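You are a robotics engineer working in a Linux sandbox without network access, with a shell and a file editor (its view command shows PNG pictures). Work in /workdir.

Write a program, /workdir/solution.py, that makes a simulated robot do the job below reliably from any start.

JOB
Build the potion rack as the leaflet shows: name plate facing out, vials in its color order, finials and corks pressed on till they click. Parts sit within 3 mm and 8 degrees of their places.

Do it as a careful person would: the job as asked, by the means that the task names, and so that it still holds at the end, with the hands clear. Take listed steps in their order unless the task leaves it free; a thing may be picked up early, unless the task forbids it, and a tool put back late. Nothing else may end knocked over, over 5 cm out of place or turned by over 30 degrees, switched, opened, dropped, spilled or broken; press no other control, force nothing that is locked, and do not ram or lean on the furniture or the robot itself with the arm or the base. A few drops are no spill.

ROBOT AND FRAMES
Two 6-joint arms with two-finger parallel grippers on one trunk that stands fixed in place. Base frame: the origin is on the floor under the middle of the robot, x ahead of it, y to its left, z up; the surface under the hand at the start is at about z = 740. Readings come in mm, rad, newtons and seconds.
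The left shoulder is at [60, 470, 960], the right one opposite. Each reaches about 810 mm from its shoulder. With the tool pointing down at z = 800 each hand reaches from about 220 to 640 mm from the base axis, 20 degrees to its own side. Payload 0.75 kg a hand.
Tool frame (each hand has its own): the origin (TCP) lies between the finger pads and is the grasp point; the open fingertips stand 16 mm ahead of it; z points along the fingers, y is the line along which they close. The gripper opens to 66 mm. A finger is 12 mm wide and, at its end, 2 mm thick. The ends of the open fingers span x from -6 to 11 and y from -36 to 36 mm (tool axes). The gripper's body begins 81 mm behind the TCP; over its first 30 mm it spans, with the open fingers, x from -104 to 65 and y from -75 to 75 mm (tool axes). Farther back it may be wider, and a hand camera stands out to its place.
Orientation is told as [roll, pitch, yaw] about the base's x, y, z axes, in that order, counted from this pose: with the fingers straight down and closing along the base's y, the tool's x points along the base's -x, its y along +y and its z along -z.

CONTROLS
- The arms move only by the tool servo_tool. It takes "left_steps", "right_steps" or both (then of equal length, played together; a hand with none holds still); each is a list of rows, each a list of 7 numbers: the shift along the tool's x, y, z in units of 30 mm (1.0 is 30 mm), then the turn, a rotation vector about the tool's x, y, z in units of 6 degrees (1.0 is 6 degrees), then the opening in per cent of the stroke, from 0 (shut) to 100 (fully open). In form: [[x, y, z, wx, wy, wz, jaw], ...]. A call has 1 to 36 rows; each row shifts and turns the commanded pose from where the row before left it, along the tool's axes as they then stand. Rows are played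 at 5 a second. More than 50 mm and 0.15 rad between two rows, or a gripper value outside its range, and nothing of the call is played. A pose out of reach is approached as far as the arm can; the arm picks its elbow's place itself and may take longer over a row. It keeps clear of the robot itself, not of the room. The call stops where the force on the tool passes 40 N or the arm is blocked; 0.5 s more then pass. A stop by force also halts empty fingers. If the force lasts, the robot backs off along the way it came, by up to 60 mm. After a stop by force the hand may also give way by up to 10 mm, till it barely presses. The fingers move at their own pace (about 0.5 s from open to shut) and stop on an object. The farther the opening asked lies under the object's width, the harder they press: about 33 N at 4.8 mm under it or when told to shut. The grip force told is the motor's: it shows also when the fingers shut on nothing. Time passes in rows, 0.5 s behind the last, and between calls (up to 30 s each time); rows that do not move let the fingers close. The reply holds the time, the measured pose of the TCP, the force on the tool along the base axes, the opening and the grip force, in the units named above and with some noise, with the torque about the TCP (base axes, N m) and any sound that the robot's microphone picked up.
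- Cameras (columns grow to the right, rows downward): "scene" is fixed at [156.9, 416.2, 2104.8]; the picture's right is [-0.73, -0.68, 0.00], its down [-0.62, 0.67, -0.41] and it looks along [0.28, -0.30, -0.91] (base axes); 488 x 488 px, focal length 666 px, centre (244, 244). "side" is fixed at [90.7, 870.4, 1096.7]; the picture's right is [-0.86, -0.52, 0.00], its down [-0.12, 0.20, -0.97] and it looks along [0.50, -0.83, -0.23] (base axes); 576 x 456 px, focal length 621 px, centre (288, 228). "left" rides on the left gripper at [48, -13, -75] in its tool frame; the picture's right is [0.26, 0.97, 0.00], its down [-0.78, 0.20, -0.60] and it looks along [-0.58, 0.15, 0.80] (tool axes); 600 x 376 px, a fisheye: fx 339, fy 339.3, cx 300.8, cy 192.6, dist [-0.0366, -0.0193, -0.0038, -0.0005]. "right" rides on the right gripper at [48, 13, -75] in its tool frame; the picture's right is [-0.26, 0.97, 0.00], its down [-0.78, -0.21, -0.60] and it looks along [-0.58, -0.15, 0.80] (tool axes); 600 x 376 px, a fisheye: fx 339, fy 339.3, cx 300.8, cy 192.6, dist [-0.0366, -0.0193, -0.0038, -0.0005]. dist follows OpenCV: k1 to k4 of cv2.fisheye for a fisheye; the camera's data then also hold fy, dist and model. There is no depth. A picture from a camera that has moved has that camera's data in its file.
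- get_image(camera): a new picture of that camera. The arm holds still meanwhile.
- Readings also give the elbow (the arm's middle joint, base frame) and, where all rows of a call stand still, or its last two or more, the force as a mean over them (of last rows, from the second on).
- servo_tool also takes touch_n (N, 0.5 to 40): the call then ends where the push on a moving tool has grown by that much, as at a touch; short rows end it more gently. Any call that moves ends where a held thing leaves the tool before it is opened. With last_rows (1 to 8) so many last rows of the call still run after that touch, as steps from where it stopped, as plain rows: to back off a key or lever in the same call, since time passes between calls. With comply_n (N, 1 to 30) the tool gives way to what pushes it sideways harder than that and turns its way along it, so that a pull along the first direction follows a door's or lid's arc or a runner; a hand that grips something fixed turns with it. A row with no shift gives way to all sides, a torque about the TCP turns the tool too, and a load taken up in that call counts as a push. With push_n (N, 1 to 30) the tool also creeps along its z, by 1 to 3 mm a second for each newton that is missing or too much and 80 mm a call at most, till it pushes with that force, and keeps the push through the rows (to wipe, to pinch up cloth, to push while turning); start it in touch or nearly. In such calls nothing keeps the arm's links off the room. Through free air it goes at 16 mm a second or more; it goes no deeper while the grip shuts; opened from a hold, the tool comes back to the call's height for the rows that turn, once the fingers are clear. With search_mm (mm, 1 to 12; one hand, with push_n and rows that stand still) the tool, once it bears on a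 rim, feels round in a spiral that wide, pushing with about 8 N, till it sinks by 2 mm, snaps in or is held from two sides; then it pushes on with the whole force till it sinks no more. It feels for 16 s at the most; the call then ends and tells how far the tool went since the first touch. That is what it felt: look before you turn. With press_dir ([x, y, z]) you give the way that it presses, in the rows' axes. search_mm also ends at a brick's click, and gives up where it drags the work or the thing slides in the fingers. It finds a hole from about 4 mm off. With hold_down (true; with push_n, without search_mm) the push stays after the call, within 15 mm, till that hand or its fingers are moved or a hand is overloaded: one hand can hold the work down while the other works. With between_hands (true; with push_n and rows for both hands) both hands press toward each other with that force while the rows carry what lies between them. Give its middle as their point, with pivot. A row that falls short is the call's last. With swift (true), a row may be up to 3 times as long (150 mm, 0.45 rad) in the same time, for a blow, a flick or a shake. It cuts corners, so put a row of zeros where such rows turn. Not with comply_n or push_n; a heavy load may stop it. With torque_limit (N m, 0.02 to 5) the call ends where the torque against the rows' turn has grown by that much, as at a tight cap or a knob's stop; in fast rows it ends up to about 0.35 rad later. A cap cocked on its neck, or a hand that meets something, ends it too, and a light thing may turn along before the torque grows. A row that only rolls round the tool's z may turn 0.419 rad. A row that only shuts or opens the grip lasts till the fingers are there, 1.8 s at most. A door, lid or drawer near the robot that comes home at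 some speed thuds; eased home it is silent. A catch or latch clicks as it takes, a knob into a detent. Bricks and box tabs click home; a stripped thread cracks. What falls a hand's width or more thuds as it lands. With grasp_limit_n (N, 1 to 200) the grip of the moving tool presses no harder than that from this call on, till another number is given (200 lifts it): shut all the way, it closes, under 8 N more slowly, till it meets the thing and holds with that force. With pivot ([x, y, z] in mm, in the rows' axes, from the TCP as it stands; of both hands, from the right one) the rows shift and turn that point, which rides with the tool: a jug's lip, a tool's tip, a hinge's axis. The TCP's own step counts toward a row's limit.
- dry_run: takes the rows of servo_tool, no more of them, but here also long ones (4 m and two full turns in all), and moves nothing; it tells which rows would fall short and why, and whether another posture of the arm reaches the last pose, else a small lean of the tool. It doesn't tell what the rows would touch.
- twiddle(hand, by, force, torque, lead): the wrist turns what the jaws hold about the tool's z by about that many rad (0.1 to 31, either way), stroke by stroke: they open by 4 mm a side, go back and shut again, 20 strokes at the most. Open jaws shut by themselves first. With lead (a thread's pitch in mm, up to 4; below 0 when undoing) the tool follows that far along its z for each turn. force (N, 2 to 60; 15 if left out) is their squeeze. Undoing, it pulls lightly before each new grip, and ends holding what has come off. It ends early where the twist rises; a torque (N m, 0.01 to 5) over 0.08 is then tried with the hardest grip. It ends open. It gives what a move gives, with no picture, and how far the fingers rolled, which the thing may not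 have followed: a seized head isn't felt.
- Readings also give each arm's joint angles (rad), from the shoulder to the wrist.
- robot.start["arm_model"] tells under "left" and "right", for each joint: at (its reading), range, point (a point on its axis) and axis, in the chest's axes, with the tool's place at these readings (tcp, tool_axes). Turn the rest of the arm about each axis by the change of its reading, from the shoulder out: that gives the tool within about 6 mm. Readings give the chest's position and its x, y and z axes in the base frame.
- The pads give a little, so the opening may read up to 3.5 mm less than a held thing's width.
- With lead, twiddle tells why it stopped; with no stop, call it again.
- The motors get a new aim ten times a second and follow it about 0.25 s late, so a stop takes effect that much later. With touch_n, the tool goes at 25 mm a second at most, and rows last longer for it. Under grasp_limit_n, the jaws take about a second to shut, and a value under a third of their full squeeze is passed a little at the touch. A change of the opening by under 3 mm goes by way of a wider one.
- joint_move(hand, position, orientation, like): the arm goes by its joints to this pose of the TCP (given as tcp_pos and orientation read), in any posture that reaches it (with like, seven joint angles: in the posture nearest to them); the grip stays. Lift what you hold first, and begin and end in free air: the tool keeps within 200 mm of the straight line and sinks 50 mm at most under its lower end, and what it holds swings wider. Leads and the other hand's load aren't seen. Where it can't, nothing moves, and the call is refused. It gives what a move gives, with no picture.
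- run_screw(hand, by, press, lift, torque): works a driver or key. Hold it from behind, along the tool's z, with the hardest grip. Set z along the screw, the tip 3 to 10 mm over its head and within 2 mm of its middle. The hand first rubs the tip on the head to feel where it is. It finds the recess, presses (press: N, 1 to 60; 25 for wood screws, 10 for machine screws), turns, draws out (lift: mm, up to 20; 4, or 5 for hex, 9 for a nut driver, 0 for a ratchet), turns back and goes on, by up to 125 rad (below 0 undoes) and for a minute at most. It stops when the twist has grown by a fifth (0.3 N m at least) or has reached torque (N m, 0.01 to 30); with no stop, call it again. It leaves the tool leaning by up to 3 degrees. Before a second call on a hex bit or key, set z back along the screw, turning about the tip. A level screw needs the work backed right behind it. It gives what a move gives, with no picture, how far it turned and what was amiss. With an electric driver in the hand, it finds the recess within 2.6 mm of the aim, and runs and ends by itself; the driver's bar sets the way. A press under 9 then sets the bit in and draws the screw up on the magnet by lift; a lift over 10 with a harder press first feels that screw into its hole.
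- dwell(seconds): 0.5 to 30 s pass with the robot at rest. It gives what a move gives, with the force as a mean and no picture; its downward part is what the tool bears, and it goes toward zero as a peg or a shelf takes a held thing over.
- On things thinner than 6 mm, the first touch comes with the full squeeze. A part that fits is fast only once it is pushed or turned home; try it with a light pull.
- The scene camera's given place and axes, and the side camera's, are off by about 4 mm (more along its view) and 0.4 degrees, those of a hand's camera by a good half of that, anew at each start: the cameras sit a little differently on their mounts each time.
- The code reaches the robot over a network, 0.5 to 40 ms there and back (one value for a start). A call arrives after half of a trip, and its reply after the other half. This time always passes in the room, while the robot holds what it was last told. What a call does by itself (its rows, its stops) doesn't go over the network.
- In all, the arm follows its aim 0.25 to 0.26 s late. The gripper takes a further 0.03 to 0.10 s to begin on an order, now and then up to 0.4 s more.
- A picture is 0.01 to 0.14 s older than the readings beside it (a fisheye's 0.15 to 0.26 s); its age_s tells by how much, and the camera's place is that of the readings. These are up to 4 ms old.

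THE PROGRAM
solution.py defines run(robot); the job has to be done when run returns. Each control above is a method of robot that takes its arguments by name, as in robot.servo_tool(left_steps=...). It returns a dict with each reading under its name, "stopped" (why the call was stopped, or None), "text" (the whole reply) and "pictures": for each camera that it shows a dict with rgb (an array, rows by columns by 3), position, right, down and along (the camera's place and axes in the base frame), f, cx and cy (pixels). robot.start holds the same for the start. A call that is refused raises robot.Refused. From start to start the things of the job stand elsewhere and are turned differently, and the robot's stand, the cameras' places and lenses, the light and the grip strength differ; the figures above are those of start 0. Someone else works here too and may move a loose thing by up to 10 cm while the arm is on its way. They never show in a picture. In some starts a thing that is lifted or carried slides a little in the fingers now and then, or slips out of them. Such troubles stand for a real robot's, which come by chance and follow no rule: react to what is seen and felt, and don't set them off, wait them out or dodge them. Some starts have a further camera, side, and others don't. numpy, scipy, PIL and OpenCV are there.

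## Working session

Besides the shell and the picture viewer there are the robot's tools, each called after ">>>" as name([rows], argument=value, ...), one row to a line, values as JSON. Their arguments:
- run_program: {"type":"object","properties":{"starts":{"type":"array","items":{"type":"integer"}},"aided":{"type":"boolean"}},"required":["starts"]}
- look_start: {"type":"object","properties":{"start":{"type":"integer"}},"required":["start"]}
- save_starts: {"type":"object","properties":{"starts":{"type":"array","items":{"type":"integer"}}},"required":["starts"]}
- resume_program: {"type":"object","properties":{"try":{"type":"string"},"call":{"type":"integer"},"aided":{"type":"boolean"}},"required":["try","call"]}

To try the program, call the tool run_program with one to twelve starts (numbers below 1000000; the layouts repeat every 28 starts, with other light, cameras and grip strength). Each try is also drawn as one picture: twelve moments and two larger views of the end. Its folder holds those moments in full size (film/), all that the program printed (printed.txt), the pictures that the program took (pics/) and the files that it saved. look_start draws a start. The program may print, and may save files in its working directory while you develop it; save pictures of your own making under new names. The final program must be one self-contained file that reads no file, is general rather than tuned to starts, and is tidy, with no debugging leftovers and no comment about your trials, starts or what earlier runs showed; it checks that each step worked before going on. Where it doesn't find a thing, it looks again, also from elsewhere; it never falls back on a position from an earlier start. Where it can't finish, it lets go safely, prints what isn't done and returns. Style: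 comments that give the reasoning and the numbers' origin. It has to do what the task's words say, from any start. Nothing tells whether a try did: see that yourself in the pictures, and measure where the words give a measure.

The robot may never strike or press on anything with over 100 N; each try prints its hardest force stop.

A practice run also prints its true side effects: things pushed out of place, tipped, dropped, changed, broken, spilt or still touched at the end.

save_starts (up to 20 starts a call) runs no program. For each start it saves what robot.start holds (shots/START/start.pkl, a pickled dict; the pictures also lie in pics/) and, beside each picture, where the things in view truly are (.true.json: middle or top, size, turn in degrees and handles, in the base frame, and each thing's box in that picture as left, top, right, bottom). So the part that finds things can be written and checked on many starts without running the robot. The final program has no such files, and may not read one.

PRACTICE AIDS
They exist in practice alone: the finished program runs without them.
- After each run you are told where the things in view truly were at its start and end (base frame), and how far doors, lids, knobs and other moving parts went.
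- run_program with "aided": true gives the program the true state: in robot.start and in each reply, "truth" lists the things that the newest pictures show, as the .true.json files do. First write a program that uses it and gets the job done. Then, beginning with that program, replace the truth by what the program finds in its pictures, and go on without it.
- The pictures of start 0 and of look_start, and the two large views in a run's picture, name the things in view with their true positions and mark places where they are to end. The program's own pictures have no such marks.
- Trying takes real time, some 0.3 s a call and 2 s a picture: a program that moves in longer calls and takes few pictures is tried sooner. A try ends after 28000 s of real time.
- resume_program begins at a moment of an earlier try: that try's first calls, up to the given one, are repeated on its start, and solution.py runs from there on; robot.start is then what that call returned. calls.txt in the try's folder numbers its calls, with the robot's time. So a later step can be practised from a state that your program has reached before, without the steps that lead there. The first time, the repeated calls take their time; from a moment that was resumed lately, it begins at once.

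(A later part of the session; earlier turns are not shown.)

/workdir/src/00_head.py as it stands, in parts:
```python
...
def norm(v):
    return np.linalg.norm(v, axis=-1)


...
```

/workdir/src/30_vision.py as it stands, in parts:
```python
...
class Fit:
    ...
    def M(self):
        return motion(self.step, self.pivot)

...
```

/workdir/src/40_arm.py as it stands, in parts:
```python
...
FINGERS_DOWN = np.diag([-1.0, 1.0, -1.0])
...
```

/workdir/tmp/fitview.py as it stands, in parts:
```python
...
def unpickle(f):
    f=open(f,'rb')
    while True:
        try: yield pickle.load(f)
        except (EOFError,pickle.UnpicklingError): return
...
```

```bash
cd /workdir && cat tmp/t70.py; export OMP_NUM_THREADS=1; timeout 100 python3 tmp/t70.py 020_start74 300 335 blue | cut -c1-220; cat src/20_kit.py
```

```text
exec(open('/workdir/tmp/fitview.py').read().split("if __name__")[0])
r=sys.argv[1]; a,b=int(sys.argv[2]),int(sys.argv[3]); what=sys.argv[4]
for e in unpickle(rundir(r)+'/calls.pkl'):
    if a<=e['n']<=b:
        R=e['r']; tr=[t for t in R.get('truth',[]) if what in t['name']]
        print(e['n'],e['name'],[ (k[0],len(v)) for k,v in e['args'].items() if 'steps' in k], 't%.1f'%R.get('t',0),'L',R.get('left_tcp_pos'),R.get('left_width'),'R',R.get('right_tcp_pos'),R.get('right_width'),[(t['centre'],t['tilt']) for t in tr][:2], R.get('stopped') or '')
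300 get_image [] t0.0 L None None R None None [([356.0, 334.0, 784.0], 0)] 
301 servo_tool [('l', 9)] t586.1 L [355.7, 332.8, 811.1] 38.7 R [367.6, -153.7, 885.8] 66.1 [([356.0, 334.0, 784.0], 0)] 
302 servo_tool [('l', 1)] t587.1 L [355.7, 332.9, 811.0] 24.5 R [367.6, -153.8, 885.9] 66.1 [([357.0, 333.0, 784.0], 1)] 
303 servo_tool [('r', 14)] t590.7 L [355.7, 332.9, 810.9] 24.5 R [248.4, -494.1, 996.6] 66.1 [([357.0, 333.0, 784.0], 1)] 
304 servo_tool [('l', 36)] t598.6 L [397.2, 7.8, 922.9] 20.1 R [247.6, -494.1, 996.0] 66.1 [([395.0, 0.0, 878.0], 6)] 
305 servo_tool [('l', 7)] t600.5 L [371.8, -30.7, 912.6] 20.1 R [247.4, -494.0, 995.9] 66.1 [([368.0, -39.0, 868.0], 2)] 
306 servo_tool [('l', 7)] t602.5 L [373.6, -34.7, 838.5] 19.9 R [247.3, -494.0, 995.8] 66.1 [([369.0, -43.0, 795.0], 1)] 
307 get_image [] t0.0 L None None R None None [([369.0, -43.0, 795.0], 1)] 
308 servo_tool [('r', 25)] t608.4 L [373.7, -35.3, 838.5] 19.9 R [495.0, -154.2, 883.5] 66.1 [([369.0, -43.0, 795.0], 1)] 
309 get_image [] t0.0 L None None R None None [([369.0, -43.0, 795.0], 1)] 
310 servo_tool [('l', 6)] t610.5 L [373.3, -34.5, 838.0] 19.9 R [495.1, -154.1, 883.5] 66.1 [([369.0, -43.0, 795.0], 1)] 
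311 servo_tool [('l', 9)] t612.8 L [373.5, -38.1, 837.7] 19.9 R [495.1, -154.0, 883.5] 66.1 [([370.0, -46.0, 795.0], 3)] 
312 servo_tool [('l', 2)] t613.8 L [373.5, -38.4, 837.7] 19.9 R [495.1, -153.9, 883.4] 66.1 [([370.0, -46.0, 795.0], 3)] 
313 servo_tool [('l', 1)] t614.7 L [369.7, -32.1, 814.0] 39.3 R [495.1, -153.8, 883.4] 66.1 [([371.0, -44.0, 795.0], 0)] 
314 servo_tool [('l', 13)] t617.9 L [366.3, -25.9, 851.0] 39.3 R [495.1, -153.7, 883.2] 66.1 [([369.0, -44.0, 795.0], 2)] 
315 servo_tool [('l', 23)] t627.0 L [253.7, 469.1, 994.7] 65.9 R [495.1, -153.2, 882.8] 66.1 [([371.0, -44.0, 795.0], 0)] 
316 servo_tool [('r', 36)] t634.8 L [252.5, 469.1, 993.9] 65.9 R [396.1, -65.8, 892.6] 38.9 [([371.0, -44.0, 795.0], 0)] 
317 servo_tool [('r', 9)] t637.1 L [252.3, 469.2, 993.7] 65.9 R [371.7, -55.3, 896.5] 38.9 [([371.0, -44.0, 795.0], 0)] 
318 get_image [] t0.0 L None None R None None [([371.0, -44.0, 795.0], 0)] 
319 servo_tool [('r', 8)] t639.9 L [252.2, 469.2, 993.6] 65.9 R [368.7, -50.9, 843.8] 38.9 [([371.0, -44.0, 795.0], 0)] 
320 servo_tool [('r', 1)] t640.9 L [252.1, 469.3, 993.6] 65.9 R [368.8, -51.0, 843.6] 19.9 [([369.0, -45.0, 795.0], 3)] 
321 servo_tool [('r', 16)] t644.6 L [252.0, 469.3, 993.5] 65.9 R [463.9, -49.6, 895.7] 19.9 [([463.0, -44.0, 848.0], 3)] 
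322 servo_tool [('r', 9)] t647.0 L [252.0, 469.5, 993.9] 65.9 R [489.9, -69.5, 904.0] 19.6 [([490.0, -66.0, 857.0], 4)] 
323 get_image [] t0.0 L None None R None None [([490.0, -66.0, 857.0], 4)] 
324 servo_tool [('l', 18)] t651.4 L [330.6, 7.4, 940.0] 65.9 R [490.2, -69.3, 904.0] 19.6 [([490.0, -66.0, 857.0], 4)] 
325 get_image [] t0.0 L None None R None None [([490.0, -66.0, 857.0], 4)] 
326 servo_tool [('l', 13)] t655.1 L [414.6, 100.7, 937.9] 65.9 R [490.2, -69.4, 904.0] 19.6 [([491.0, -66.0, 857.0], 4)] 
327 get_image [] t0.0 L None None R None None [([491.0, -66.0, 857.0], 4)] 
328 servo_tool [('r', 7)] t657.6 L [414.5, 100.9, 938.1] 65.9 R [478.7, -65.5, 904.8] 19.6 [([483.0, -62.0, 858.0], 5)] 
329 servo_tool [('r', 2)] t658.5 L [414.4, 101.0, 938.1] 65.9 R [475.5, -61.3, 907.7] 19.6 [([479.0, -57.0, 861.0], 5)] 
330 servo_tool [('r', 2)] t659.5 L [414.4, 101.0, 938.2] 65.9 R [475.9, -60.4, 909.7] 19.6 [([480.0, -56.0, 863.0], 4)] 
331 servo_tool [('r', 9)] t661.8 L [414.3, 101.2, 938.4] 65.9 R [475.1, -58.5, 904.7] 19.6 [([479.0, -55.0, 857.0], 4)] 
332 servo_tool [('r', 5)] t663.4 L [414.0, 101.2, 938.7] 65.9 R [469.5, -52.6, 904.5] 19.6 [([473.0, -49.0, 857.0], 5)] 
333 servo_tool [('r', 4)] t664.7 L [414.0, 101.2, 938.8] 65.9 R [469.2, -50.5, 904.1] 19.5 [([473.0, -47.0, 857.0], 5)] 
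334 get_image [] t0.0 L None None R None None [([473.0, -47.0, 857.0], 5)] 
335 servo_tool [('l', 10)] t667.6 L [343.6, 64.4, 923.4] 65.9 R [468.7, -50.3, 904.0] 19.5 [([472.0, -47.0, 857.0], 5)] 


# ---------------------------------------------------------------------------------------------
# The kit and the work place. Sizes and colours are measured from pictures of them.
# ---------------------------------------------------------------------------------------------

MAT = Material((190, 203, 205), (185, 198, 200), (0.012, 0.011, 0.2))
TABLE = Material((195, 172, 128), (185, 163, 121), (0.026, 0.012, 0.2))
PINE = Material((208, 177, 129), (175, 147, 104), (0.035, 0.018, 0.3))
WALNUT = Material((150, 114, 82), (120, 91, 65), (0.045, 0.018, 0.3))
DARK_WOOD = Material((130, 95, 66), (81, 59, 40), (0.06, 0.02, 0.22))
CORK = Material((190, 152, 98), (145, 113, 71), (0.028, 0.014, 0.3))
BRASS = Material((190, 135, 25), (138, 98, 21), (0.18, 0.045, 0.2))
BLACK = Material((45, 45, 45), (36, 34, 31), (0.06, 0.04, 0.3))
INK = Material((85, 75, 60), (55, 48, 38), (0.06, 0.04, 0.3))
PAPER = Material((235, 235, 228), (215, 215, 207), (0.04, 0.02, 0.2))
CLUTTER = Material((130, 110, 80), (120, 103, 76), (0.2, 0.12, 0.5))        # whatever else there is
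POTIONS = dict(red=Material((200, 55, 50), (128, 58, 52), (0.2, 0.08, 0.2)),
               yellow=Material((215, 185, 40), (160, 133, 44), (0.24, 0.045, 0.22)),
               green=Material((55, 155, 70), (60, 108, 59), (0.19, 0.1, 0.18)),
               blue=Material((50, 98, 195), (58, 81, 124), (0.19, 0.07, 0.22)),
               purple=Material((130, 68, 175), (93, 63, 111), (0.2, 0.06, 0.2)))

TABLE_Z, MAT_Z, BASE_Z = 740.0, 751.0, 769.0
TABLE_EDGE = -204.0
SEAT_Y = 43.0 * np.array([2, 1, 0, -1, -2])     # the leaflet's order, red to purple, runs left to right
POST_Y = np.array([122.0, -122.0])
SLOT_X = -40.0


def bar(x, y, top, material, **cuts):
    return Thing('bar', [Block(x, y, (MAT_Z, top), material, **cuts)])


def basket(side):
    """A cloth basket beside the board, with round corners; the cloth is heaped over its rim."""
    def span(near, far):
        return sorted((side * near, side * far))
    body = [Block((63, 307), span(388, 651), (TABLE_Z, 786), CLUTTER),
            Block((92, 278), span(359, 651), (TABLE_Z, 786), CLUTTER),
            Block((90, 280), span(390, 620), (786, 820), CLUTTER, top=((130, 240), span(440, 570)))]
    corner = Lathe([(TABLE_Z, 29), (786, 29)], CLUTTER)
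    return [Thing('basket', body)] + [Thing('basket', [corner], pose((x, side * 388, 0))) for x in (92, 278)]


TABLE_TOP = Thing('table', [Block((TABLE_EDGE, 600), (-650, 650), (705, TABLE_Z), TABLE, pitch=None)])
BOARD = Thing('board', [Block((-153, 163), (-329, 329), (TABLE_Z, MAT_Z - 1), PINE, pitch=None)])
WORK_MAT = Thing('board', [Block((-150.3, 160.6), (-326.1, 326.1), (MAT_Z - 1, MAT_Z), MAT)])
HOLDERS = [bar((90.3, 150.3), (105.2, 114.8), 761, PINE), bar((90.3, 150.3), (-64.8, -55.2), 761, PINE),
           bar((78.3, 102.2), (-255, -155), 759, PINE),
           bar((-135, 145), (-305.3, -275.3), 758.7, PINE, holes=[(5 + 60 * i, -290.3, 7.7, 4) for i in range(-2, 3)]),
           bar((-140, 150), (268, 312), 767, PINE, holes=[(5 + 60 * i, 290, 14, 13) for i in range(-2, 3)]),
           bar((-85, 25), (195, 225), 764, PINE, holes=[(x, 210, 5.6, 10) for x in (5, -65)])]
FIXTURES = [TABLE_TOP, BOARD, WORK_MAT, *HOLDERS]
BASKETS = basket(1) + basket(-1)
# An A3 card that leans back by 30 degrees behind the board; the pose is where the search begins.
LEAFLET = Thing('leaflet', [Block((0, 2), (-210, 210), (0, 297), PAPER, pitch=6.0)],
                pose((220, 0, TABLE_Z + 1), rot_y(30 * DEG)))

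BASE = bar((-53, 35), (-140, 140), BASE_Z, WALNUT, slots=[((SLOT_X - 2.9, SLOT_X + 2.9), (-40.5, 40.5))],
           holes=[(0, y, 13.7, 3) for y in SEAT_Y] + [(0, y, 5.2, 12) for y in POST_Y])
RAIL = Thing('rail', [Block((-22, 22), (-140, 140), (0, 8), WALNUT,
                            holes=[(0, y, 13.7, 8) for y in SEAT_Y] + [(0, y, 5.2, 8) for y in POST_Y])],
             pose((120, 25, 761)))
PLAQUE = Block((-2.5, 2.5), (-40, 40), (0, 34), BRASS)
LABEL = Block((-2.7, -2.4), (-36, 36), (11, 31), INK, pitch=3.0)        # the name, on the face that looks out
PLATE = Thing('plate', [PLAQUE], pose((90, -205, 754)), looks=[PLAQUE, LABEL])
POST = Thing('post', [Lathe([(0, 3.5), (1.5, 4.6), (11, 4.6), (11, 9.8), (17.5, 9.8), (19, 7.6), (25, 9), (31.5, 9.6),
                             (35.5, 8.9), (39, 7.2), (40.5, 9.8), (48, 9.8), (48, 4.6), (64.5, 4.6), (66, 3.4)],
                            DARK_WOOD)])
FINIAL = Thing('finial', [Lathe([(0, 11), (13.5, 12), (21, 10), (27, 6.3), (30.2, 2.6), (31, 0.5)], BRASS)])
STOPPER = Thing('cork', [Lathe([(0, 4.8), (3, 6.3), (10, 6.5), (10, 10.4), (23, 10.5), (24, 9.6)], CORK)])
VIALS = {name: Thing(name, [Lathe([(0, 13), (72, 13), (77, 9.7), (88, 10.3)], MAT)],
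                     looks=[Lathe([(2.5, 10.6), (66, 10.6)], potion)])
         for name, potion in POTIONS.items()}
ROUND_PARTS = [*VIALS.values(), *[FINIAL] * 2, *[POST] * 2, *[STOPPER] * 5]
ROUND = {part.kind: part for part in ROUND_PARTS}


def fingers(opening):
    """The two fingers in the tool's frame: wedges from the knuckles to 16 mm ahead of the TCP."""
    def across(side, inner, outer):
        return sorted((side * (opening / 2 + inner), side * (opening / 2 + outer)))
    shapes = []
    for side in (-1, 1):
        shapes.append(Block((-24.3, 20.3), across(side, 6, 29.3), (-45, 16), BLACK,
                            top=((-1.8, 8.1), across(side, 0, 2.3)), pitch=1.0))
        shapes.append(Block((-29, 31), across(side, 4, 28), (-80, -41), BLACK, pitch=None))
    return Thing('fingers', shapes)


# The rest of the hand: its body, the camera (on one side or the other) and the block across from it.
HAND_BODY = [Block(x, y, z, BLACK, pitch=None) for x, y, z in (((-36, 28), (-75, 75), (-150, -81)),
                                                             ((28, 67), (-26, 26), (-112, -71)),
                                                             ((-104, -36), (-23, 23), (-152, -104)),
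                                                             ((-38, 38), (-38, 38), (-230, -150)))]


LIMB = Thing('limb', [Lathe([(0, 42), (300, 42)], BLACK)])
# The trunk and the stand that bears the shoulders, in the base frame: dry_run refuses a hand in there.
TRUNK = Thing('trunk', [Block((-200, 100), (-350, 350), (0, 1300), BLACK, pitch=None),
                        Block((-200, 176), (-600, 600), (0, 826), BLACK, pitch=None)])


@functools.cache
def hand(opening):
    return Thing('hand', [*fingers(opening).shapes, *HAND_BODY])


def ground(places, things):
    """The height of the board and the bars on it at these places (x, y), down to the floors of their holes."""
    height = np.full(places.shape[:-1], TABLE_Z)
    for thing in (t for t in things if t.kind in ('board', 'bar')):
        block, at = thing.shapes[0], (places[..., :2] - thing.T[:2, 3]) @ thing.T[:2, :2]
        height = np.where(((at > block.corners[0, :2]) & (at < block.corners[2, :2])).all(-1), block.z[1], height)
        for x, y, radius, depth in block.holes:
            height = height - depth * (norm(at - (x, y)) < radius)
    return height
```

```bash
cd /workdir && cat src/30_vision.py
```

```text
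# ---------------------------------------------------------------------------------------------
# Pictures, and fitting known shapes to their edges
# ---------------------------------------------------------------------------------------------

def interpolate(image, pixels):
    flat = pixels.reshape(len(pixels), -1, 2).astype(np.float32)
    return cv2.remap(image, flat, None, cv2.INTER_LINEAR, borderMode=cv2.BORDER_REPLICATE).reshape(
        *pixels.shape[:-1], -1)


class View:
    """A picture with its lens; T is the camera's pose (x right, y down, z along the view)."""

    def __init__(self, picture):
        self.rgb = picture['rgb'].astype(np.float32)
        u, _, vt = np.linalg.svd(np.array([picture['right'], picture['down'], picture['along']], float).T)
        self.T = pose(picture['position'], u @ vt)
        self.focal = np.array([picture['f'], picture.get('fy', picture['f'])])
        self.middle = np.array([picture['cx'], picture['cy']]) - 0.5     # to array indices
        self.size = np.array(self.rgb.shape[1::-1])
        self.angles = np.linspace(0, 1.35, 2000)                         # off the axis, past any corner
        self.radii = np.tan(self.angles)
        if picture.get('model') == 'fisheye':
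            self.radii = self.angles * np.polyval([*picture['dist'][::-1], 1], self.angles ** 2)
        self.own = []       # the hand's own fingers and load, which hide things

    @property
    def eye(self):
        return self.T[:3, 3]

    def colours(self):
        return Colours(self)

    def moved(self, M):
        other = copy.copy(self)
        other.T, other.own = M @ self.T, [t.at(M @ t.T) for t in self.own]
        return other

    def project(self, points):
        c = apply(inverse(self.T), points)
        r = norm(c[..., :2]) + 1e-9
        scale = np.interp(np.arctan2(r, c[..., 2]), self.angles, self.radii) / r
        return c[..., :2] * scale[..., None] * self.focal + self.middle

    def rays(self, pixels):
        m = (pixels - self.middle) / self.focal
        r = norm(m) + 1e-9
        a = np.interp(r, self.radii, self.angles)
        return np.concatenate([m * (np.sin(a) / r)[..., None], np.cos(a)[..., None]], -1) @ self.T[:3, :3].T

    def inside(self, pixels, border=3):
        """Within the picture, whose corners are black from 340 px off its middle."""
        return ((pixels > border) & (pixels < self.size - 1 - border)).all(-1) & (norm(pixels - self.middle) < 335)

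    def sample(self, pixels):
        return interpolate(self.rgb, pixels)

    def balance(self, things):
        """Undo the exposure and the colour cast, by the mat, or by the table if no mat is in view."""
        pixels = np.mgrid[4:self.size[0]:8, 4:self.size[1]:8].reshape(2, -1).T.astype(float)
        expected, seen = trace([*things, *self.own], self.eye, self.rays(pixels))[1], self.sample(pixels)
        warmth = np.log((seen[:, 0] + 1) / (seen[:, 2] + 1))
        for colour, plausible in ((MAT.lit, warmth < 0.25), (TABLE.lit, warmth > 0.3)):
            shown = (norm(expected - colour) < 1) & plausible & (seen[:, 1] > 80)
            if shown.sum() > 25:
                self.rgb = self.rgb * (colour / np.median(seen[shown], 0)).astype(np.float32)
                return


def probe(view, movers, scenery, pivot, reach):
    """Look across each visible edge of the movers for the change of colour that belongs there.

    Returns for each edge point: how it moves (px) with the movers' shift and turn, and how well
    the picture fits (about 1 for a full edge) at every half pixel up to `reach` to both sides.
    """
    samples = []
    for thing in movers:
        for shape in thing.looks:
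            s = shape.edges(apply(inverse(thing.T), view.eye))
            samples.append(np.c_[apply(thing.T, s[:, :3]), s[:, 3:] @ thing.T[:3, :3].T])
    samples = np.vstack(samples)
    samples = samples[view.inside(view.project(samples[:, :3]))]
    things = [*movers, *scenery, *view.own]
    sight = samples[:, :3] - view.eye
    samples = samples[trace(things, view.eye, unit(sight))[0] > norm(sight) - 2]
    points, pixels = samples[:, :3], view.project(samples[:, :3])
    # Samples that crowd into the same two pixels would count the same evidence again.
    first = np.unique(np.rint(pixels / 2) @ (1, 1000), return_index=True)[1]
    points, pixels = points[first], pixels[first]
    along = unit(view.project(points + 0.1 * samples[first, 3:]) - pixels)
    across = np.c_[-along[:, 1], along[:, 0]]
    sides = pixels + np.array([-2.2, -0.3, 0.3, 2.2])[:, None, None] * across
    _, colours, which = trace(things, view.eye, view.rays(sides.reshape(-1, 2)))
    colours, which = colours.reshape(4, -1, 3), which.reshape(4, -1)
    step = colours[2] - colours[1]
    # Keep edges that are strong, the more so if only the shading makes them, and that stand alone:
    # the lens blurs two within 2 px into one.
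    keep = norm(step) > np.where(which[1] == which[2], 48, 25)
    keep &= np.maximum(norm(colours[0] - colours[1]), norm(colours[2] - colours[3])) < 0.4 * norm(step)
    points, pixels, along, across, step = (a[keep] for a in (points, pixels, along, across, step))
    offsets = np.arange(-reach - 1, reach + 1.1, 0.5)
    if not keep.any():
        return np.zeros((0, 6)), np.zeros((0, len(offsets) - 4)), np.zeros(0), pixels
    path = pixels[:, None] + offsets[:, None] * across[:, None]
    seen = sum(view.sample(path + side * along[:, None]) for side in (-1.2, 0, 1.2)) / 3
    change = seen[:, 4:] - seen[:, :-4]
    match = np.einsum('ijk,ik->ij', change, unit(step))
    match *= np.clip((match / (norm(change) + 2) - 0.4) * 5, 0, 1) * view.inside(path[:, 2:-2], 1)
    # The blur leaves about half of a step within 2 px; shadows dim both sides alike.
    light = np.clip(seen.mean((1, 2)) / colours[1:3, keep].mean((0, 2)), 0.4, 1)
    match /= (0.5 * np.minimum(norm(step), 110) * light)[:, None]
    gradient = np.stack([((view.project(points + 0.05 * e) - pixels) * across).sum(1) / 0.05 for e in np.eye(3)], 1)
    # Edges show 0.18 px inside their darker side.
    bias = -0.18 * np.sign(step.sum(1))
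    return np.c_[gradient, np.cross(points - pivot, gradient)], match, bias, pixels


class Fit:
    """The motion of the movers that best explains the edges in the views.

    cov is how far they may be off, as shift and turn about the pivot. Afterwards M is the motion,
    share the part of the edge points that were found, and info what the edges tell of the pose.
    """

    def __init__(self, views, movers, scenery, pivot, cov):
        self.views, self.movers, self.scenery, self.pivot = views, movers, scenery, np.asarray(pivot, float)
        self.cov, self.prior = cov, np.linalg.inv(cov)
        self.step, self.info, self.share, self.count = np.zeros(6), np.zeros((6, 6)), 0.0, 0
        slopes = self.look(1)[0]
        if len(slopes) < 6:
            return
        doubt = np.percentile(norm(slopes @ np.linalg.cholesky(cov)), 80)
        reach = 2.5 * doubt
        while reach > 4:
            self.search(int(min(reach, 70)) + 2, reach / (2.5 * doubt))
            reach = min(reach, 70) / 3
        for window in (2.0, 1.2, 1.0):
            self.refine(window)

    @property
    def M(self):
        return motion(self.step, self.pivot)

    def look(self, reach):
        moved = [t.at(self.M @ t.T) for t in self.movers]
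        found = [probe(v, moved, self.scenery, self.pivot + self.step[:3], reach) for v in self.views]
        return [np.concatenate(column) for column in zip(*found)]

    def search(self, reach, scale):
        """A random search that narrows round its best poses, on ever less blurred matches."""
        slopes, match = self.look(reach)[:2]
        if len(slopes) < 6:
            return
        rng = np.random.default_rng(0)
        some = rng.permutation(len(slopes))[:350]
        slopes, match = slopes[some].astype(np.float32), np.minimum(match[some], 0.7).astype(np.float32)
        root = np.linalg.cholesky(self.cov).T * scale
        trials = np.vstack([np.zeros(6), rng.standard_normal((int(60 * reach), 6)) @ root])
        for blur in np.maximum(reach / np.array([5, 8, 13, 20]), 1):
            soft = cv2.GaussianBlur(cv2.dilate(match, np.ones((1, int(blur) | 1), np.uint8)), (0, 1), blur)
            soft[:, [0, -1]] = 0
            index = np.clip(2 * (trials.astype(np.float32) @ slopes.T + reach) + 0.5, 0, soft.shape[1] - 1)
            total = trials + self.step
            score = (soft[np.arange(len(soft)), index.astype(int)].sum(1)
                     - 0.002 * len(soft) * ((total @ self.prior) * total).sum(1))
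            best = trials[np.argsort(-score)[:30]]
            noise = rng.standard_normal((600, 30)) @ (best - best.mean(0)) / 9 + rng.standard_normal((600, 6)) @ root / 20
            trials = np.vstack([best, best[rng.integers(0, 30, 600)] + noise])
        self.step = self.step + trials[0]

    def refine(self, window):
        """Least squares on the nearest strong edge of each point, with strays weighted down."""
        slopes, match, bias, self.pixels = self.look(5)
        if len(slopes) < 6:
            self.share = self.count = 0
            return
        offsets = np.arange(-4.5, 4.6, 0.5)
        left, mid, right = match[:, :-2], match[:, 1:-1], match[:, 2:]
        peaks = np.where((mid >= left) & (mid > right) & (mid > 0.15), np.minimum(mid, 1), 0)
        i, j = np.arange(len(mid)), (peaks * np.exp(-0.5 * (offsets / (1.5 * window)) ** 2)).argmax(1)
        bend = np.minimum(left[i, j] - 2 * mid[i, j] + right[i, j], -1e-6)
        gap = offsets[j] + np.clip(0.25 * (left[i, j] - right[i, j]) / bend, -0.5, 0.5) - bias
        change = np.zeros(6)
        for _ in range(6):
            # Neighbouring points err alike, so each counts as if it were good to 1 px only.
            weight = np.minimum(2 * peaks[i, j], 1) / (1 + ((gap - slopes @ change) / window) ** 2) ** 2
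            self.info = slopes.T @ (weight[:, None] * slopes)
            change = np.linalg.solve(self.info + self.prior, slopes.T @ (weight * gap) - self.prior @ self.step)
        self.step = self.step + change
        self.found = (peaks[i, j] > 0) & (abs(gap - slopes @ change) < 1.2)
        self.count, self.share = int(self.found.sum()), float(self.found.mean())


def careful_fit(views, part, scenery, pivot, covs, margin):
    """A narrow search, unless a wide one finds clearly more edges: that more easily catches on wrong ones."""
    narrow, wide = (Fit(views, [part], scenery, pivot, cov) for cov in covs)
    return wide if wide.count > margin * narrow.count + 4 else narrow


def find_board(picture):
    """The robot's base frame in the world, from a fixed camera; None if the board isn't seen.

    Seen from straight above, the blue-grey mat with its wooden bars is a pattern that the warm
    table has nowhere else. That is matched at every turn, and then the edges are fitted.
    """
    view, cell = View(picture), 5.0

    def plan(x, y):
        return np.stack([*np.meshgrid(np.arange(*x, cell), np.arange(*y, cell), indexing='ij')], -1)

    places = plan((100, 1000), (-700, 700))
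    seen = view.sample(view.project(np.dstack([places, np.full(places.shape[:2], MAT_Z)])))
    cold = np.log((seen[..., 2] + 5) / (seen[..., 0] + 5))
    cold = np.where(seen.mean(-1) > 60, cold, -0.35)         # the dark arms tell nothing
    patch, matches = plan((-250, 251), (-400, 401)), []
    for yaw in np.arange(-30, 31, 3) * DEG:
        points = np.c_[patch.reshape(-1, 2), np.full(patch[..., 0].size, MAT_Z - 0.5)] @ rot_z(yaw)
        mat = WORK_MAT.distance(points) < 0
        for thing in (BASE, RAIL, *HOLDERS):
            low, high = apply(thing.T, thing.shapes[0].corners[[0, 2]])[:, :2]
            mat &= ~((points[:, :2] > low) & (points[:, :2] < high)).all(1)
        score = cv2.matchTemplate(cold.astype(np.float32), mat.reshape(patch.shape[:2]).astype(np.float32),
                                  cv2.TM_CCOEFF_NORMED)
        i, j = np.unravel_index(score.argmax(), score.shape)
        matches.append((score[i, j], yaw, *(places[i, j] - patch[0, 0])))
    _, yaw, x, y = max(matches)
    base = inverse(pose((x, y, 0), rot_z(yaw)))
    view = view.moved(base)
    view.balance([*FIXTURES, BASE])
    fit = Fit([view], [*FIXTURES, BASE], [RAIL], (0, 0, MAT_Z), spread((12, 12, 0), (0, 0, 2 * DEG)))
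    return inverse(fit.M) @ base if fit.share > 0.3 else None
```

```bash
cd /workdir && grep -n "SETBACK" runs/0{17,19,20}_start*/log.txt | cut -c1-160; cat > tmp/t90.py <<'E'
# slides of held parts in the fingers, from the truth: change of the part's centre in the tool frame while held
exec(open('/workdir/tmp/fitview.py').read().split("if __name__")[0])
import glob
from scipy.spatial.transform import Rotation as Ro
for d in sorted(glob.glob('/workdir/runs/0%s_start*'%sys.argv[1])):
    st={}
    for e in unpickle(d+'/calls.pkl'):
        if e['name']!='servo_tool': continue
        R=e['r']
        for s in('left','right'):
            if s+'_steps' not in e['args']: continue
            jaw=e['args'][s+'_steps'][-1][6]
            if jaw>0: st.pop(s,None); continue
            p=np.array(R[s+'_tcp_pos']); M=Ro.from_euler('xyz',R[s+'_orientation']).as_matrix()@FINGERS_DOWN
            tr=R.get('truth') or []
            if not tr: continue
            if s not in st:
                t=min(tr,key=lambda t:norm(np.array(t['centre'])-p)); name=t['name']
                if 'rail' in name or norm(np.array(t['centre'])-p)>70: st[s]=None; continue
                st[s]=(name,M.T@(np.array(t['centre'])-p),R[s+'_width']); continue
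            if st[s] is None: continue
            name,g,w=st[s]; c=[t for t in tr if t['name']==name]
            if not c: continue
            t=min(c,key=lambda t:norm(np.array(t['centre'])-p)); g2=M.T@(np.array(t['centre'])-p)
            if norm(g2-g)>(6 if len(e['args'][s+'_steps'])>6 else 4) or abs(R[s+'_width']-w)>1: print(d[-11:],e['n'],s,name,len(e['args'][s+'_steps']),'moved',(g2-g).round(),'w',w,R[s+'_width'],'tilt',t['tilt'])
            st[s]=(name,g2,R[s+'_width'])
E
export OMP_NUM_THREADS=1; for r in 17 19 20; do timeout 200 python3 tmp/t90.py $r; done | cut -c1-150
```

```text
runs/017_start0/log.txt:68: 130   226 !! SETBACK the right arm stopped: stopped in row 11 (left hand): the held thing left the tool; the commanded pose is now t
runs/017_start0/log.txt:72: 171   302 !! SETBACK a rail is missing
runs/017_start0/log.txt:77: 208   376 !! SETBACK a rail is missing
runs/017_start0/log.txt:82: 245   449 !! SETBACK a rail is missing
runs/017_start0/log.txt:87: 282   522 !! SETBACK a rail is missing
runs/017_start12/log.txt:227: 440   782 !! SETBACK the cork was not caught
runs/017_start13/log.txt:167: 313   547 !! SETBACK the blue has slipped too far in the fingers
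runs/017_start13/log.txt:393: 648  1098 !! SETBACK the cork doesn't go in
runs/017_start13/log.txt:472: 746  1223 !! SETBACK the cork doesn't go in
runs/017_start13/log.txt:520: 832  1341 !! SETBACK the cork doesn't go in
runs/017_start13/log.txt:567: 910  1448 !! SETBACK the cork doesn't go in
runs/017_start14/log.txt:209: 400   743 !! SETBACK the cork is no longer where it was
runs/017_start14/log.txt:310: 536   940 !! SETBACK the cork doesn't go in
runs/017_start14/log.txt:356: 608  1050 !! SETBACK the cork doesn't go in
runs/017_start14/log.txt:403: 687  1154 !! SETBACK the cork doesn't go in
runs/017_start14/log.txt:452: 757  1255 !! SETBACK the cork doesn't go in
runs/017_start17/log.txt:79: 111   185 !! SETBACK the plate doesn't go in
runs/017_start17/log.txt:88: 150   259 !! SETBACK a plate is missing
runs/017_start17/log.txt:95: 187   331 !! SETBACK a plate is missing
runs/017_start17/log.txt:98: 224   405 !! SETBACK a plate is missing
runs/017_start17/log.txt:100: 261   478 !! SETBACK a plate is missing
runs/017_start21/log.txt:174: 343   581 !! SETBACK the purple is no longer where it was
runs/017_start21/log.txt:184: 364   636 !! SETBACK the purple has slipped too far in the fingers
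runs/017_start21/log.txt:254: 502   912 !! SETBACK no way to bring the cork to its place
runs/017_start21/log.txt:257: 504   922 !! SETBACK no way to bring the cork to its place
runs/017_start21/log.txt:259: 506   932 !! SETBACK no way to bring the cork to its place
runs/017_start22/log.txt:170: 302   548 !! SETBACK the green has slipped too far in the fingers
runs/017_start5/log.txt:74: 149   258 !! SETBACK the finial was not caught
runs/017_start5/log.txt:118: 241   463 !! SETBACK the yellow has slipped too far in the fingers
runs/017_start5/log.txt:126: 267   537 !! SETBACK the yellow has slipped too far in the fingers
runs/019_start63/log.txt:65: 124   230 !! SETBACK the purple is no longer where it was
runs/019_start65/log.txt:98: 186   346 !! SETBACK no way for the left hand
runs/019_start65/log.txt:123: 227   436 !! SETBACK the red can't be seen in the hand
runs/019_start65/log.txt:192: 349   643 !! SETBACK the green has slipped too far in the fingers
runs/019_start65/log.txt:270: 476   883 !! SETBACK the cork is no longer where it was
runs/019_start65/log.txt:276: 491   925 !! SETBACK the cork was not caught
runs/019_start72/log.txt:155: 301   607 !! SETBACK the green is no longer where it was
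runs/019_start72/log.txt:182: 349   712 !! SETBACK the blue has slipped too far in the fingers
runs/019_start75/log.txt:171: 303   537 !! SETBACK the blue is no longer where it was
runs/019_start75/log.txt:198: 354   642 !! SETBACK the purple has slipped too far in the fingers
runs/020_start104/log.txt:275: 511   948 !! SETBACK the cork isn't home yet
runs/020_start56/log.txt:66: 117   186 !! SETBACK the post doesn't go in
runs/020_start56/log.txt:180: 331   562 !! SETBACK the green has slipped too far in the fingers
runs/020_start56/log.txt:187: 345   600 !! SETBACK the green is no longer where it was
runs/020_start74/log.txt:209: 387   767 !! SETBACK the cork was not caught
runs/020_start77/log.txt:121: 250   450 !! SETBACK the red can't be seen in the hand
/017_start0 74 left turned post 26 moved [-11.  -4.   1.] w 17.9 17.9 tilt 1
/017_start0 99 right turned post 19 moved [ 4. -3.  4.] w 18.1 18.1 tilt 0
017_start12 416 right cork stopper 36 moved [ 5. -4.  1.] w 19.3 19.3 tilt 27
017_start12 417 right cork stopper 36 moved [-3.  6.  1.] w 19.3 19.3 tilt 2
017_start13 308 left blue vial 36 moved [-1. -5.  4.] w 24.5 24.4 tilt 40
017_start13 374 left purple vial 18 moved [-2.  0. 11.] w 24.8 24.4 tilt 1
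017_start13 389 right purple vial 36 moved [6. 1. 0.] w 24.7 24.7 tilt 1
017_start14 373 right purple vial 36 moved [4. 5. 1.] w 24.7 24.7 tilt 1
017_start14 539 right cork stopper 21 moved [ 1.  2. -6.] w 19.5 19.5 tilt 74
017_start21 103 left turned post 31 moved [-6. -2.  4.] w 18.2 18.2 tilt 1
017_start21 166 left acorn finial 36 moved [-11.   1.  -0.] w 23.4 23.4 tilt 1
017_start21 217 left red vial 31 moved [-3. -7. -0.] w 24.9 24.9 tilt 1
017_start21 261 left yellow vial 28 moved [-10.   1.   1.] w 24.7 24.7 tilt 0
017_start21 287 left green vial 30 moved [-7.  0.  3.] w 24.7 24.7 tilt 0
017_start21 316 left blue vial 36 moved [-8.  2.  4.] w 24.7 24.7 tilt 2
017_start21 357 left purple vial 36 moved [ 12. -10.   5.] w 24.7 24.7 tilt 33
017_start21 358 left purple vial 18 moved [1. 8. 2.] w 24.7 24.7 tilt 1
017_start21 365 left purple vial 36 moved [-8. -7. -4.] w 24.7 24.7 tilt 38
017_start21 366 left purple vial 23 moved [-3. 10. -5.] w 24.7 25.0 tilt 3
017_start21 384 left purple vial 36 moved [ 11. -11.   4.] w 24.9 24.8 tilt 36
017_start21 385 left purple vial 26 moved [0. 8. 3.] w 24.8 24.6 tilt 3
017_start21 412 left cork stopper 36 moved [-7.  7. -1.] w 19.6 19.6 tilt 1
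017_start21 438 left cork stopper 36 moved [  0. -15.   0.] w 19.6 19.6 tilt 12
017_start21 439 left cork stopper 36 moved [4. 8. 1.] w 19.6 19.6 tilt 1
017_start22 72 left turned post 24 moved [-8. -1. -0.] w 18.1 18.1 tilt 1
017_start22 97 left turned post 21 moved [ 3. -5. -3.] w 17.8 17.8 tilt 1
017_start22 112 right turned post 29 moved [ 6. -6.  0.] w 18.0 18.0 tilt 0
017_start22 207 left acorn finial 36 moved [ 4. 10. -0.] w 22.8 22.8 tilt 1
017_start22 228 left red vial 27 moved [-6.  1.  1.] w 24.4 24.4 tilt 0
017_start22 270 left yellow vial 29 moved [-10.   4.   4.] w 24.6 24.4 tilt 1
017_start22 296 left green vial 36 moved [ 7. -8.  5.] w 24.6 24.6 tilt 19
017_start22 303 left green vial 36 moved [-10.  -1.  -5.] w 24.6 24.6 tilt 22
017_start22 318 left green vial 35 moved [-7.  3.  5.] w 24.5 24.5 tilt 1
017_start22 346 right blue vial 36 moved [ 5. -4.  1.] w 24.7 24.7 tilt 68
017_start22 347 right blue vial 36 moved [-7. -0.  1.] w 24.7 24.7 tilt 3
017_start22 426 right cork stopper 36 moved [-4.  5.  1.] w 19.5 19.5 tilt 1
017_start22 506 left cork stopper 25 moved [3. 8. 5.] w 19.2 19.2 tilt 0
/017_start5 114 right cork stopper 15 moved [-86.  27. 117.] w 40.6 40.6 tilt 0
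/017_start5 121 right cork stopper 5 moved [-1. -3.  3.] w 40.6 40.6 tilt 0
/017_start5 123 right cork stopper 5 moved [-3.  1. -4.] w 40.6 40.6 tilt 0
/017_start5 131 right cork stopper 5 moved [ -8.   2. -10.] w 40.6 40.6 tilt 0
/017_start5 132 right cork stopper 8 moved [ -1.  -3. -11.] w 40.6 40.6 tilt 0
/017_start5 234 left yellow vial 36 moved [-7. -5.  5.] w 24.6 24.6 tilt 36
/017_start5 243 left yellow vial 29 moved [ 6.  5. -3.] w 24.5 24.5 tilt 0
/017_start5 260 left yellow vial 36 moved [-6. -5.  5.] w 25.0 25.0 tilt 37
/017_start5 269 left yellow vial 24 moved [ 7.  4. -3.] w 25.0 25.0 tilt 0
/017_start5 345 right green vial 36 moved [-3.  8.  7.] w 24.7 24.7 tilt 6
/017_start5 373 left blue vial 36 moved [-1. 12.  0.] w 24.9 24.9 tilt 20
/017_start5 430 right purple vial 33 moved [6. 5. 1.] w 24.6 24.6 tilt 1
/017_start5 529 right cork stopper 24 moved [  1. -10.  -0.] w 19.4 19.4 tilt 1
019_start57 84 left turned post 26 moved [9. 7. 1.] w 18.5 18.5 tilt 1
019_start57 214 left red vial 32 moved [ 7. -0. -0.] w 24.7 24.7 tilt 2
019_start57 239 left yellow vial 36 moved [10. -0.  0.] w 24.8 24.8 tilt 0
019_start57 268 left green vial 18 moved [-3. -5. -0.] w 24.7 24.4 tilt 1
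019_start57 307 left blue vial 36 moved [-10.   2.   1.] w 24.5 24.5 tilt 14
019_start57 335 left purple vial 31 moved [12.  4.  0.] w 24.7 24.7 tilt 1
019_start57 361 left cork stopper 29 moved [7. 3. 1.] w 19.7 19.7 tilt 1
019_start57 382 left cork stopper 35 moved [-1.  8.  1.] w 19.5 19.5 tilt 0
019_start57 446 right cork stopper 36 moved [ 1.  8. -0.] w 19.4 19.4 tilt 110
019_start57 462 left cork stopper 33 moved [13. -1.  1.] w 19.8 19.8 tilt 1
019_start63 82 left turned post 27 moved [10.  1.  1.] w 18.5 18.5 tilt 1
019_start63 105 left turned post 29 moved [-13.  -3.  -8.] w 18.2 18.2 tilt 0
019_start63 137 left purple vial 36 moved [  1. -13.  -4.] w 24.8 24.8 tilt 4
019_start63 208 right acorn finial 30 moved [-4.  4. -6.] w 22.5 22.5 tilt 0
019_start63 246 left red vial 36 moved [ 3.  9. -7.] w 24.6 24.6 tilt 12
019_start63 275 left yellow vial 36 moved [-5. 11. -5.] w 24.3 24.3 tilt 5
019_start63 303 left green vial 36 moved [-7. 16. -5.] w 24.5 24.5 tilt 18
019_start63 304 left green vial 26 moved [-5. -8. -3.] w 24.5 24.5 tilt 2
019_start63 333 left blue vial 36 moved [ 7. 24. -4.] w 24.5 24.2 tilt 100
019_start63 334 left blue vial 20 moved [-9. -2. -3.] w 24.2 24.2 tilt 89
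019_start63 350 right blue vial 36 moved [-4. 17.  2.] w 24.2 24.2 tilt 10
019_start63 433 left cork stopper 36 moved [-9. 12. -1.] w 19.2 19.2 tilt 1
019_start63 492 right cork stopper 24 moved [-1.  5.  3.] w 19.6 19.6 tilt 1
019_start63 512 right cork stopper 22 moved [-2.  6. -5.] w 19.3 19.3 tilt 1
019_start65 552 right cork stopper 35 moved [ -2. -10.  -7.] w 18.9 18.9 tilt 1
019_start65 576 right cork stopper 32 moved [ 2. -7. -6.] w 19.6 19.3 tilt 9
019_start65 596 right cork stopper 32 moved [-3. -7.  6.] w 19.4 19.4 tilt 89
019_start72 108 left turned post 36 moved [-6. -8. -1.] w 18.1 18.1 tilt 39
019_start72 246 right red vial 36 moved [-4.  9. -5.] w 24.4 24.4 tilt 3
019_start72 423 right purple vial 36 moved [ 3.  6. -0.] w 24.7 24.7 tilt 0
019_start75 46 right name plate 14 moved [ 4. -2.  5.] w 3.9 3.9 tilt 8
019_start75 98 left turned post 36 moved [-15. -26.  -5.] w 18.4 18.4 tilt 23
019_start75 99 left turned post 7 moved [10. -4. -0.] w 18.4 18.4 tilt 2
019_start75 252 left yellow vial 34 moved [ -6. -10.   2.] w 24.8 24.8 tilt 1
019_start75 278 left green vial 36 moved [10.  7. -6.] w 24.7 24.7 tilt 6
019_start75 317 left blue vial 36 moved [ -8. -13.  -7.] w 24.9 24.9 tilt 1
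019_start75 347 left purple vial 36 moved [ -6.  -4. -12.] w 24.5 24.5 tilt 5
019_start75 355 left purple vial 22 moved [16.  3. 11.] w 24.5 24.5 tilt 2
019_start75 372 right purple vial 36 moved [13. -4.  0.] w 24.7 24.7 tilt 1
019_start75 420 right cork stopper 36 moved [ 8. -9.  1.] w 19.8 19.8 tilt 0
019_start75 448 right cork stopper 36 moved [-7.  4. -3.] w 19.8 19.8 tilt 24
019_start75 449 right cork stopper 35 moved [ 9. -9. -1.] w 19.8 19.8 tilt 0
019_start75 477 right cork stopper 15 moved [2. 6. 3.] w 19.4 19.4 tilt 0
019_start75 501 right cork stopper 36 moved [-1. 21. -3.] w 19.8 19.7 tilt 7
019_start75 522 left cork stopper 29 moved [-5.  0.  9.] w 19.5 19.6 tilt 89
019_start75 534 left cork stopper 36 moved [-8. 24. -3.] w 19.7 19.7 tilt 41
019_start75 535 left cork stopper 25 moved [8. 6. 3.] w 19.7 19.7 tilt 1
019_start76 69 left turned post 24 moved [-7. -2.  0.] w 18.2 18.2 tilt 1
20_start104 60 left turned post 22 moved [-7. -1. -0.] w 18.1 18.1 tilt 1
20_start104 86 left turned post 23 moved [4. 5. 2.] w 18.0 18.0 tilt 90
20_start104 183 left acorn finial 36 moved [-9. -9.  1.] w 22.7 22.7 tilt 1
20_start104 227 left red vial 25 moved [-6. -1.  0.] w 24.5 24.5 tilt 0
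20_start104 253 left yellow vial 36 moved [ 7. -4. -2.] w 24.8 24.8 tilt 8
20_start104 291 left green vial 34 moved [-2. -4. 24.] w 24.5 19.9 tilt 1
20_start104 333 left blue vial 36 moved [ 7. -1. -4.] w 24.4 24.4 tilt 92
20_start104 349 right blue vial 36 moved [-6. -6. -0.] w 24.3 24.3 tilt 7
20_start104 381 left purple vial 22 moved [ 4. -4. -2.] w 24.5 24.5 tilt 2
20_start104 446 left cork stopper 36 moved [ -2. -13.   2.] w 19.5 19.5 tilt 28
20_start104 535 right cork stopper 36 moved [-7.  4. -1.] w 19.8 19.8 tilt 84
20_start104 536 right cork stopper 36 moved [9. 2. 0.] w 19.8 19.8 tilt 21
020_start56 60 left turned post 27 moved [5. 4. 0.] w 18.3 18.3 tilt 0
020_start56 119 left turned post 36 moved [-7. -9.  0.] w 18.5 17.9 tilt 2
020_start56 120 left turned post 22 moved [10. -8.  1.] w 17.9 17.9 tilt 1
020_start56 136 left turned post 16 moved [-5.  4.  0.] w 17.9 17.9 tilt 0
020_start56 269 left red vial 36 moved [  2. -19.   1.] w 24.9 24.9 tilt 13
020_start56 270 left red vial 36 moved [ 2. 11.  2.] w 24.9 24.9 tilt 1
020_start56 297 left yellow vial 28 moved [-4. -0.  6.] w 24.5 24.5 tilt 1
020_start56 325 left green vial 33 moved [-8.  1. 10.] w 24.3 24.3 tilt 1
020_start56 326 left green vial 7 moved [10. -3. 10.] w 24.3 24.3 tilt 3
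020_start56 332 left green vial 27 moved [ -2.   2. -21.] w 24.3 24.3 tilt 3
020_start56 386 left blue vial 36 moved [ 10. -15.   9.] w 24.8 24.8 tilt 53
020_start56 387 left blue vial 20 moved [-9. 12.  5.] w 24.8 24.8 tilt 1
020_start56 512 left cork stopper 36 moved [ 15. -15.   3.] w 19.6 19.6 tilt 10
020_start56 513 left cork stopper 31 moved [-4. 10. -0.] w 19.6 19.6 tilt 1
020_start56 584 right cork stopper 26 moved [14. -0. -3.] w 19.2 19.6 tilt 4
020_start56 611 right cork stopper 28 moved [ 8.  2. -8.] w 19.4 19.4 tilt 90
020_start56 626 left cork stopper 36 moved [ -9. -44.  -6.] w 19.4 19.4 tilt 26
020_start56 627 left cork stopper 13 moved [12. -1. -2.] w 19.4 19.4 tilt 1
020_start58 177 right acorn finial 30 moved [ 5. -6. -1.] w 22.5 22.5 tilt 1
020_start58 194 left acorn finial 36 moved [-2. -7. -0.] w 22.7 22.7 tilt 14
020_start58 273 left green vial 32 moved [-6.  2.  3.] w 24.5 24.5 tilt 1
020_start58 301 right blue vial 36 moved [ 6. -7. -1.] w 24.7 24.7 tilt 12
020_start58 302 right blue vial 36 moved [-6.  1. -1.] w 24.7 24.7 tilt 1
020_start58 366 right purple vial 36 moved [ 2. -9. -0.] w 24.7 24.7 tilt 1
020_start58 367 right purple vial 32 moved [-7.  2. -0.] w 24.7 24.7 tilt 2
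020_start58 394 right cork stopper 36 moved [-8.  4.  1.] w 19.7 19.7 tilt 0
020_start58 423 right cork stopper 29 moved [-7.  2.  1.] w 19.5 19.5 tilt 1
020_start58 449 right cork stopper 36 moved [  0. -12.  -3.] w 19.7 19.4 tilt 36
020_start58 450 right cork stopper 30 moved [-2.  6. -2.] w 19.4 19.4 tilt 1
020_start58 494 right cork stopper 25 moved [ 4.  6. -6.] w 19.3 19.3 tilt 0
020_start69 98 right turned post 35 moved [5. 4. 1.] w 18.0 18.0 tilt 1
020_start69 257 right green vial 36 moved [0. 7. 1.] w 24.1 24.1 tilt 26
020_start69 360 right purple vial 36 moved [5. 4. 0.] w 24.5 24.5 tilt 0
020_start70 480 right cork stopper 36 moved [4. 7. 2.] w 19.0 19.0 tilt 42
020_start73 182 left acorn finial 18 moved [-4.  0. -8.] w 22.3 22.3 tilt 1
020_start73 234 left yellow vial 36 moved [-2.  6. -5.] w 24.8 24.8 tilt 59
020_start73 235 left yellow vial 22 moved [ 7. -3. -1.] w 24.8 24.8 tilt 1
020_start73 329 right blue vial 36 moved [-3.  7.  1.] w 24.4 24.4 tilt 14
020_start73 363 right purple vial 36 moved [-3. 10.  5.] w 24.6 24.6 tilt 60
020_start73 464 left cork stopper 36 moved [ 4.  5. -4.] w 19.6 19.6 tilt 48
020_start74 58 left turned post 36 moved [-10.  -1.  -0.] w 18.1 18.1 tilt 1
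020_start74 59 left turned post 28 moved [2. 7. 0.] w 18.1 18.1 tilt 0
020_start74 185 left acorn finial 36 moved [-6. -7.  0.] w 22.9 22.9 tilt 12
020_start74 186 left acorn finial 36 moved [-3.  7.  1.] w 22.9 22.9 tilt 2
020_start74 209 left red vial 36 moved [12.  0.  7.] w 24.6 24.6 tilt 8
020_start74 272 left green vial 36 moved [-9. -5. -4.] w 24.5 24.5 tilt 5
020_start74 304 left blue vial 36 moved [ 9. -4. 18.] w 24.5 20.1 tilt 6
020_start77 109 left turned post 36 moved [  3. -10.   6.] w 18.4 18.4 tilt 4
020_start77 251 left red vial 36 moved [10. -0.  0.] w 24.6 24.6 tilt 0
020_start77 308 left yellow vial 36 moved [10. -8.  1.] w 24.6 24.6 tilt 5
020_start77 575 right cork stopper 28 moved [-0.  6.  6.] w 19.3 19.3 tilt 1
020_start83 38 right cork stopper 18 moved [-6. -3.  1.] w 19.5 19.5 tilt 1
```

```bash
cd /workdir && awk '$1>=492 && $1<=513' runs/020_start104/log.txt | cut -c1-170; echo; awk '$1>=236 && $1<=262' runs/020_start77/log.txt | cut -c1-190; echo;  awk '$1>=378 && $1<=392' runs/020_start74/log.txt | cut -c1-190
```

```text
 492   919 at [-0.4 1.3 -1.1 | 0.1 0.0 0.3]
 493   920 gripped 19.30 | est-true [-0.9 -1.0 -2.6] tilt 0
 497   930   look right board 0.89 n 212 rack 0.63 n 78 [0.5 0.3 0.8 | -0.0 0.1 -0.2] slid [-0.1 -0.2 -0.0]
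 499   934   look left board 0.92 n 259 rack 0.62 n 193 [-0.2 -0.3 -0.8 | -0.1 -0.0 0.1] slid [0.1 0.1 0.0]
 499   934 measure cork 2 fit#63 [497, 499] share 0.82 n 68 [-0.2 0.5 4.0 | 1.7 -1.6 -0.0] in hand [10.3 -0.0 24.6]
 499   934 is [0.3 1.0 24.1 | 1.4 -1.6 0.0] rack [1.2 3.4 0.0 | 0.0 -0.0 0.2] | est-true [0.1 0.0 0.0] tilt 0
 501   937 hover 0.7 [-0.2 -0.1 -1.5 | 0.0 0.1 -0.4]
 502   938 stuck [1.9 1.8 -0.8] [-1.7 -2.8 0.6]
 503   940 dip [2.6 2.1 -5.1] [0.9 1.9 0.8] True
 504   942 down [1.2 0.1 0.9 | -0.1 -0.4 -0.2] [-7.1 -6.9 2.9]
 505   943 press 3 [0.4 -0.4 0.1 | -0.0 -0.0 -0.2] [-2.7 -2.9 7.3]
 506   944 TEXT heard: snap
 506   944 press 7 [0.5 -0.9 -0.0 | -0.1 0.0 -0.3] [2.0 2.7 10.0]
 507   945 TEXT heard: pop
 510   948   look left board 0.92 n 280 rack 0.58 n 166 [0.1 -0.0 -0.0 | -0.0 -0.0 -0.0] slid [0.2 0.3 0.0]
 511   948   look right board 0.90 n 236 rack 0.65 n 78 [0.0 0.4 -0.8 | 0.0 -0.1 0.1] slid [-0.1 -0.3 -0.0]
 511   948 left cork rack [1.3 3.4 0.0 | 0.0 -0.0 0.2] fit#64 [510, 511] share 0.62 n 53 [-0.2 -0.6 0.2 | 0.8 -0.9 -0.0] | est-true [0.1 0.8 0.2] tilt 0
 511   948 !! SETBACK the cork isn't home yet
 513   951    recovered; lost []
 513   951 == PLAN cork [1.1 2.8 856.2] tilt 1 left cost 1.1 pick [1.2 7.7 875.7] h-90 t14 put [-3.6 5.4 875.4] h-23 t15 SEAT 0.2s

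 238   425 left finial rack [-1.1 1.2 0.0 | -0.0 -0.0 0.1] fit#28 [237, 238] share 0.41 n 27 [-0.1 0.9 -0.8 | 0.3 0.0 0.0] | est-true [-0.1 0.1 -0.3] tilt 0
 238   425 == PLAN red [109.8 233.3 795.0] tilt 0 left cost 0.0 pick [111.7 235.5 823.0] h-108 t0 put [0.5 84.8 838.0] h-18 t0 SEAT 0.3s
 239   435 NUDGED right [1.0 1.0 3.8]
 240   435 confirm red fit#29 [240] share 0.32 n 24 [-0.2 -0.5 0.0 | -0.0 0.0 0.0] | est-true [-0.4 -0.2 0.0] tilt 0
 244   440 at [-0.5 -0.5 -1.5 | 0.0 -0.2 -0.2]
 245   441 gripped 24.60 | est-true [-0.0 -0.1 0.0] tilt 0
 250   450 measure red 0
 250   450 !! SETBACK the red can't be seen in the hand
 254   470   look left board 1.00 n 28 rack 0.55 n 42 [0.7 -0.4 -0.4 | -0.0 0.1 -0.1] slid [0.0 0.0 0.0]
 256   476 measure red 1 fit#30 [256] share 0.79 n 70 [-0.7 1.2 -0.2 | 0.1 0.5 0.0] in hand [1.3 0.5 69.6]
 256   476 is [-1.6 1.7 5.6 | -0.1 0.5 -0.0] | est-true [-0.2 0.7 0.6] tilt 0
 259   480 set [1.4 0.1 0.2 | 0.2 -0.0 0.3] [-0.8 -1.0 1.9] | est-true [-0.6 1.2 0.2] tilt 0

 378   746 measure purple 2 fit#47 [376, 378] share 0.81 n 58 [0.2 -0.3 -2.9 | 0.1 -0.6 0.0] in hand [11.6 -1.3 71.3]
 378   746 is [0.0 0.6 -2.4 | 0.5 -0.6 -0.0] rack [5.4 -1.0 -0.0 | 0.0 0.0 2.0] | est-true [-0.0 -0.7 -1.4] tilt 0
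 382   749   look right board 0.99 n 241 rack 0.52 n 77 [-0.2 -0.0 0.3 | -0.0 0.0 0.0] slid [0.0 0.0 0.0]
 382   749 left purple rack [5.4 -1.3 -0.0 | 0.0 0.0 2.0] fit#48 [381, 382] share 0.75 n 92 [-0.2 0.9 -0.8 | -0.5 -0.4 -0.0] | est-true [-0.8 -0.3 0.2] tilt 0
 382   749 == PLAN cork [50.9 -211.9 763.0] tilt 0 right cost 0.7 pick [48.2 -215.0 783.0] h49 t7 put [4.4 -86.3 876.0] h-13 t7 SEAT 3.5s
 385   764 confirm cork fit#49 [385] share 0.81 n 26 [0.4 0.6 0.0 | -0.0 -0.0 0.0] | est-true [0.3 -0.2 0.0] tilt 0
 386   766 at [0.0 0.9 -0.9 | 0.0 0.1 0.0]
 387   767 gripped 0.00 | est-true [49.5 -44.3 -1.0] tilt 0
 387   767 !! SETBACK the cork was not caught
```

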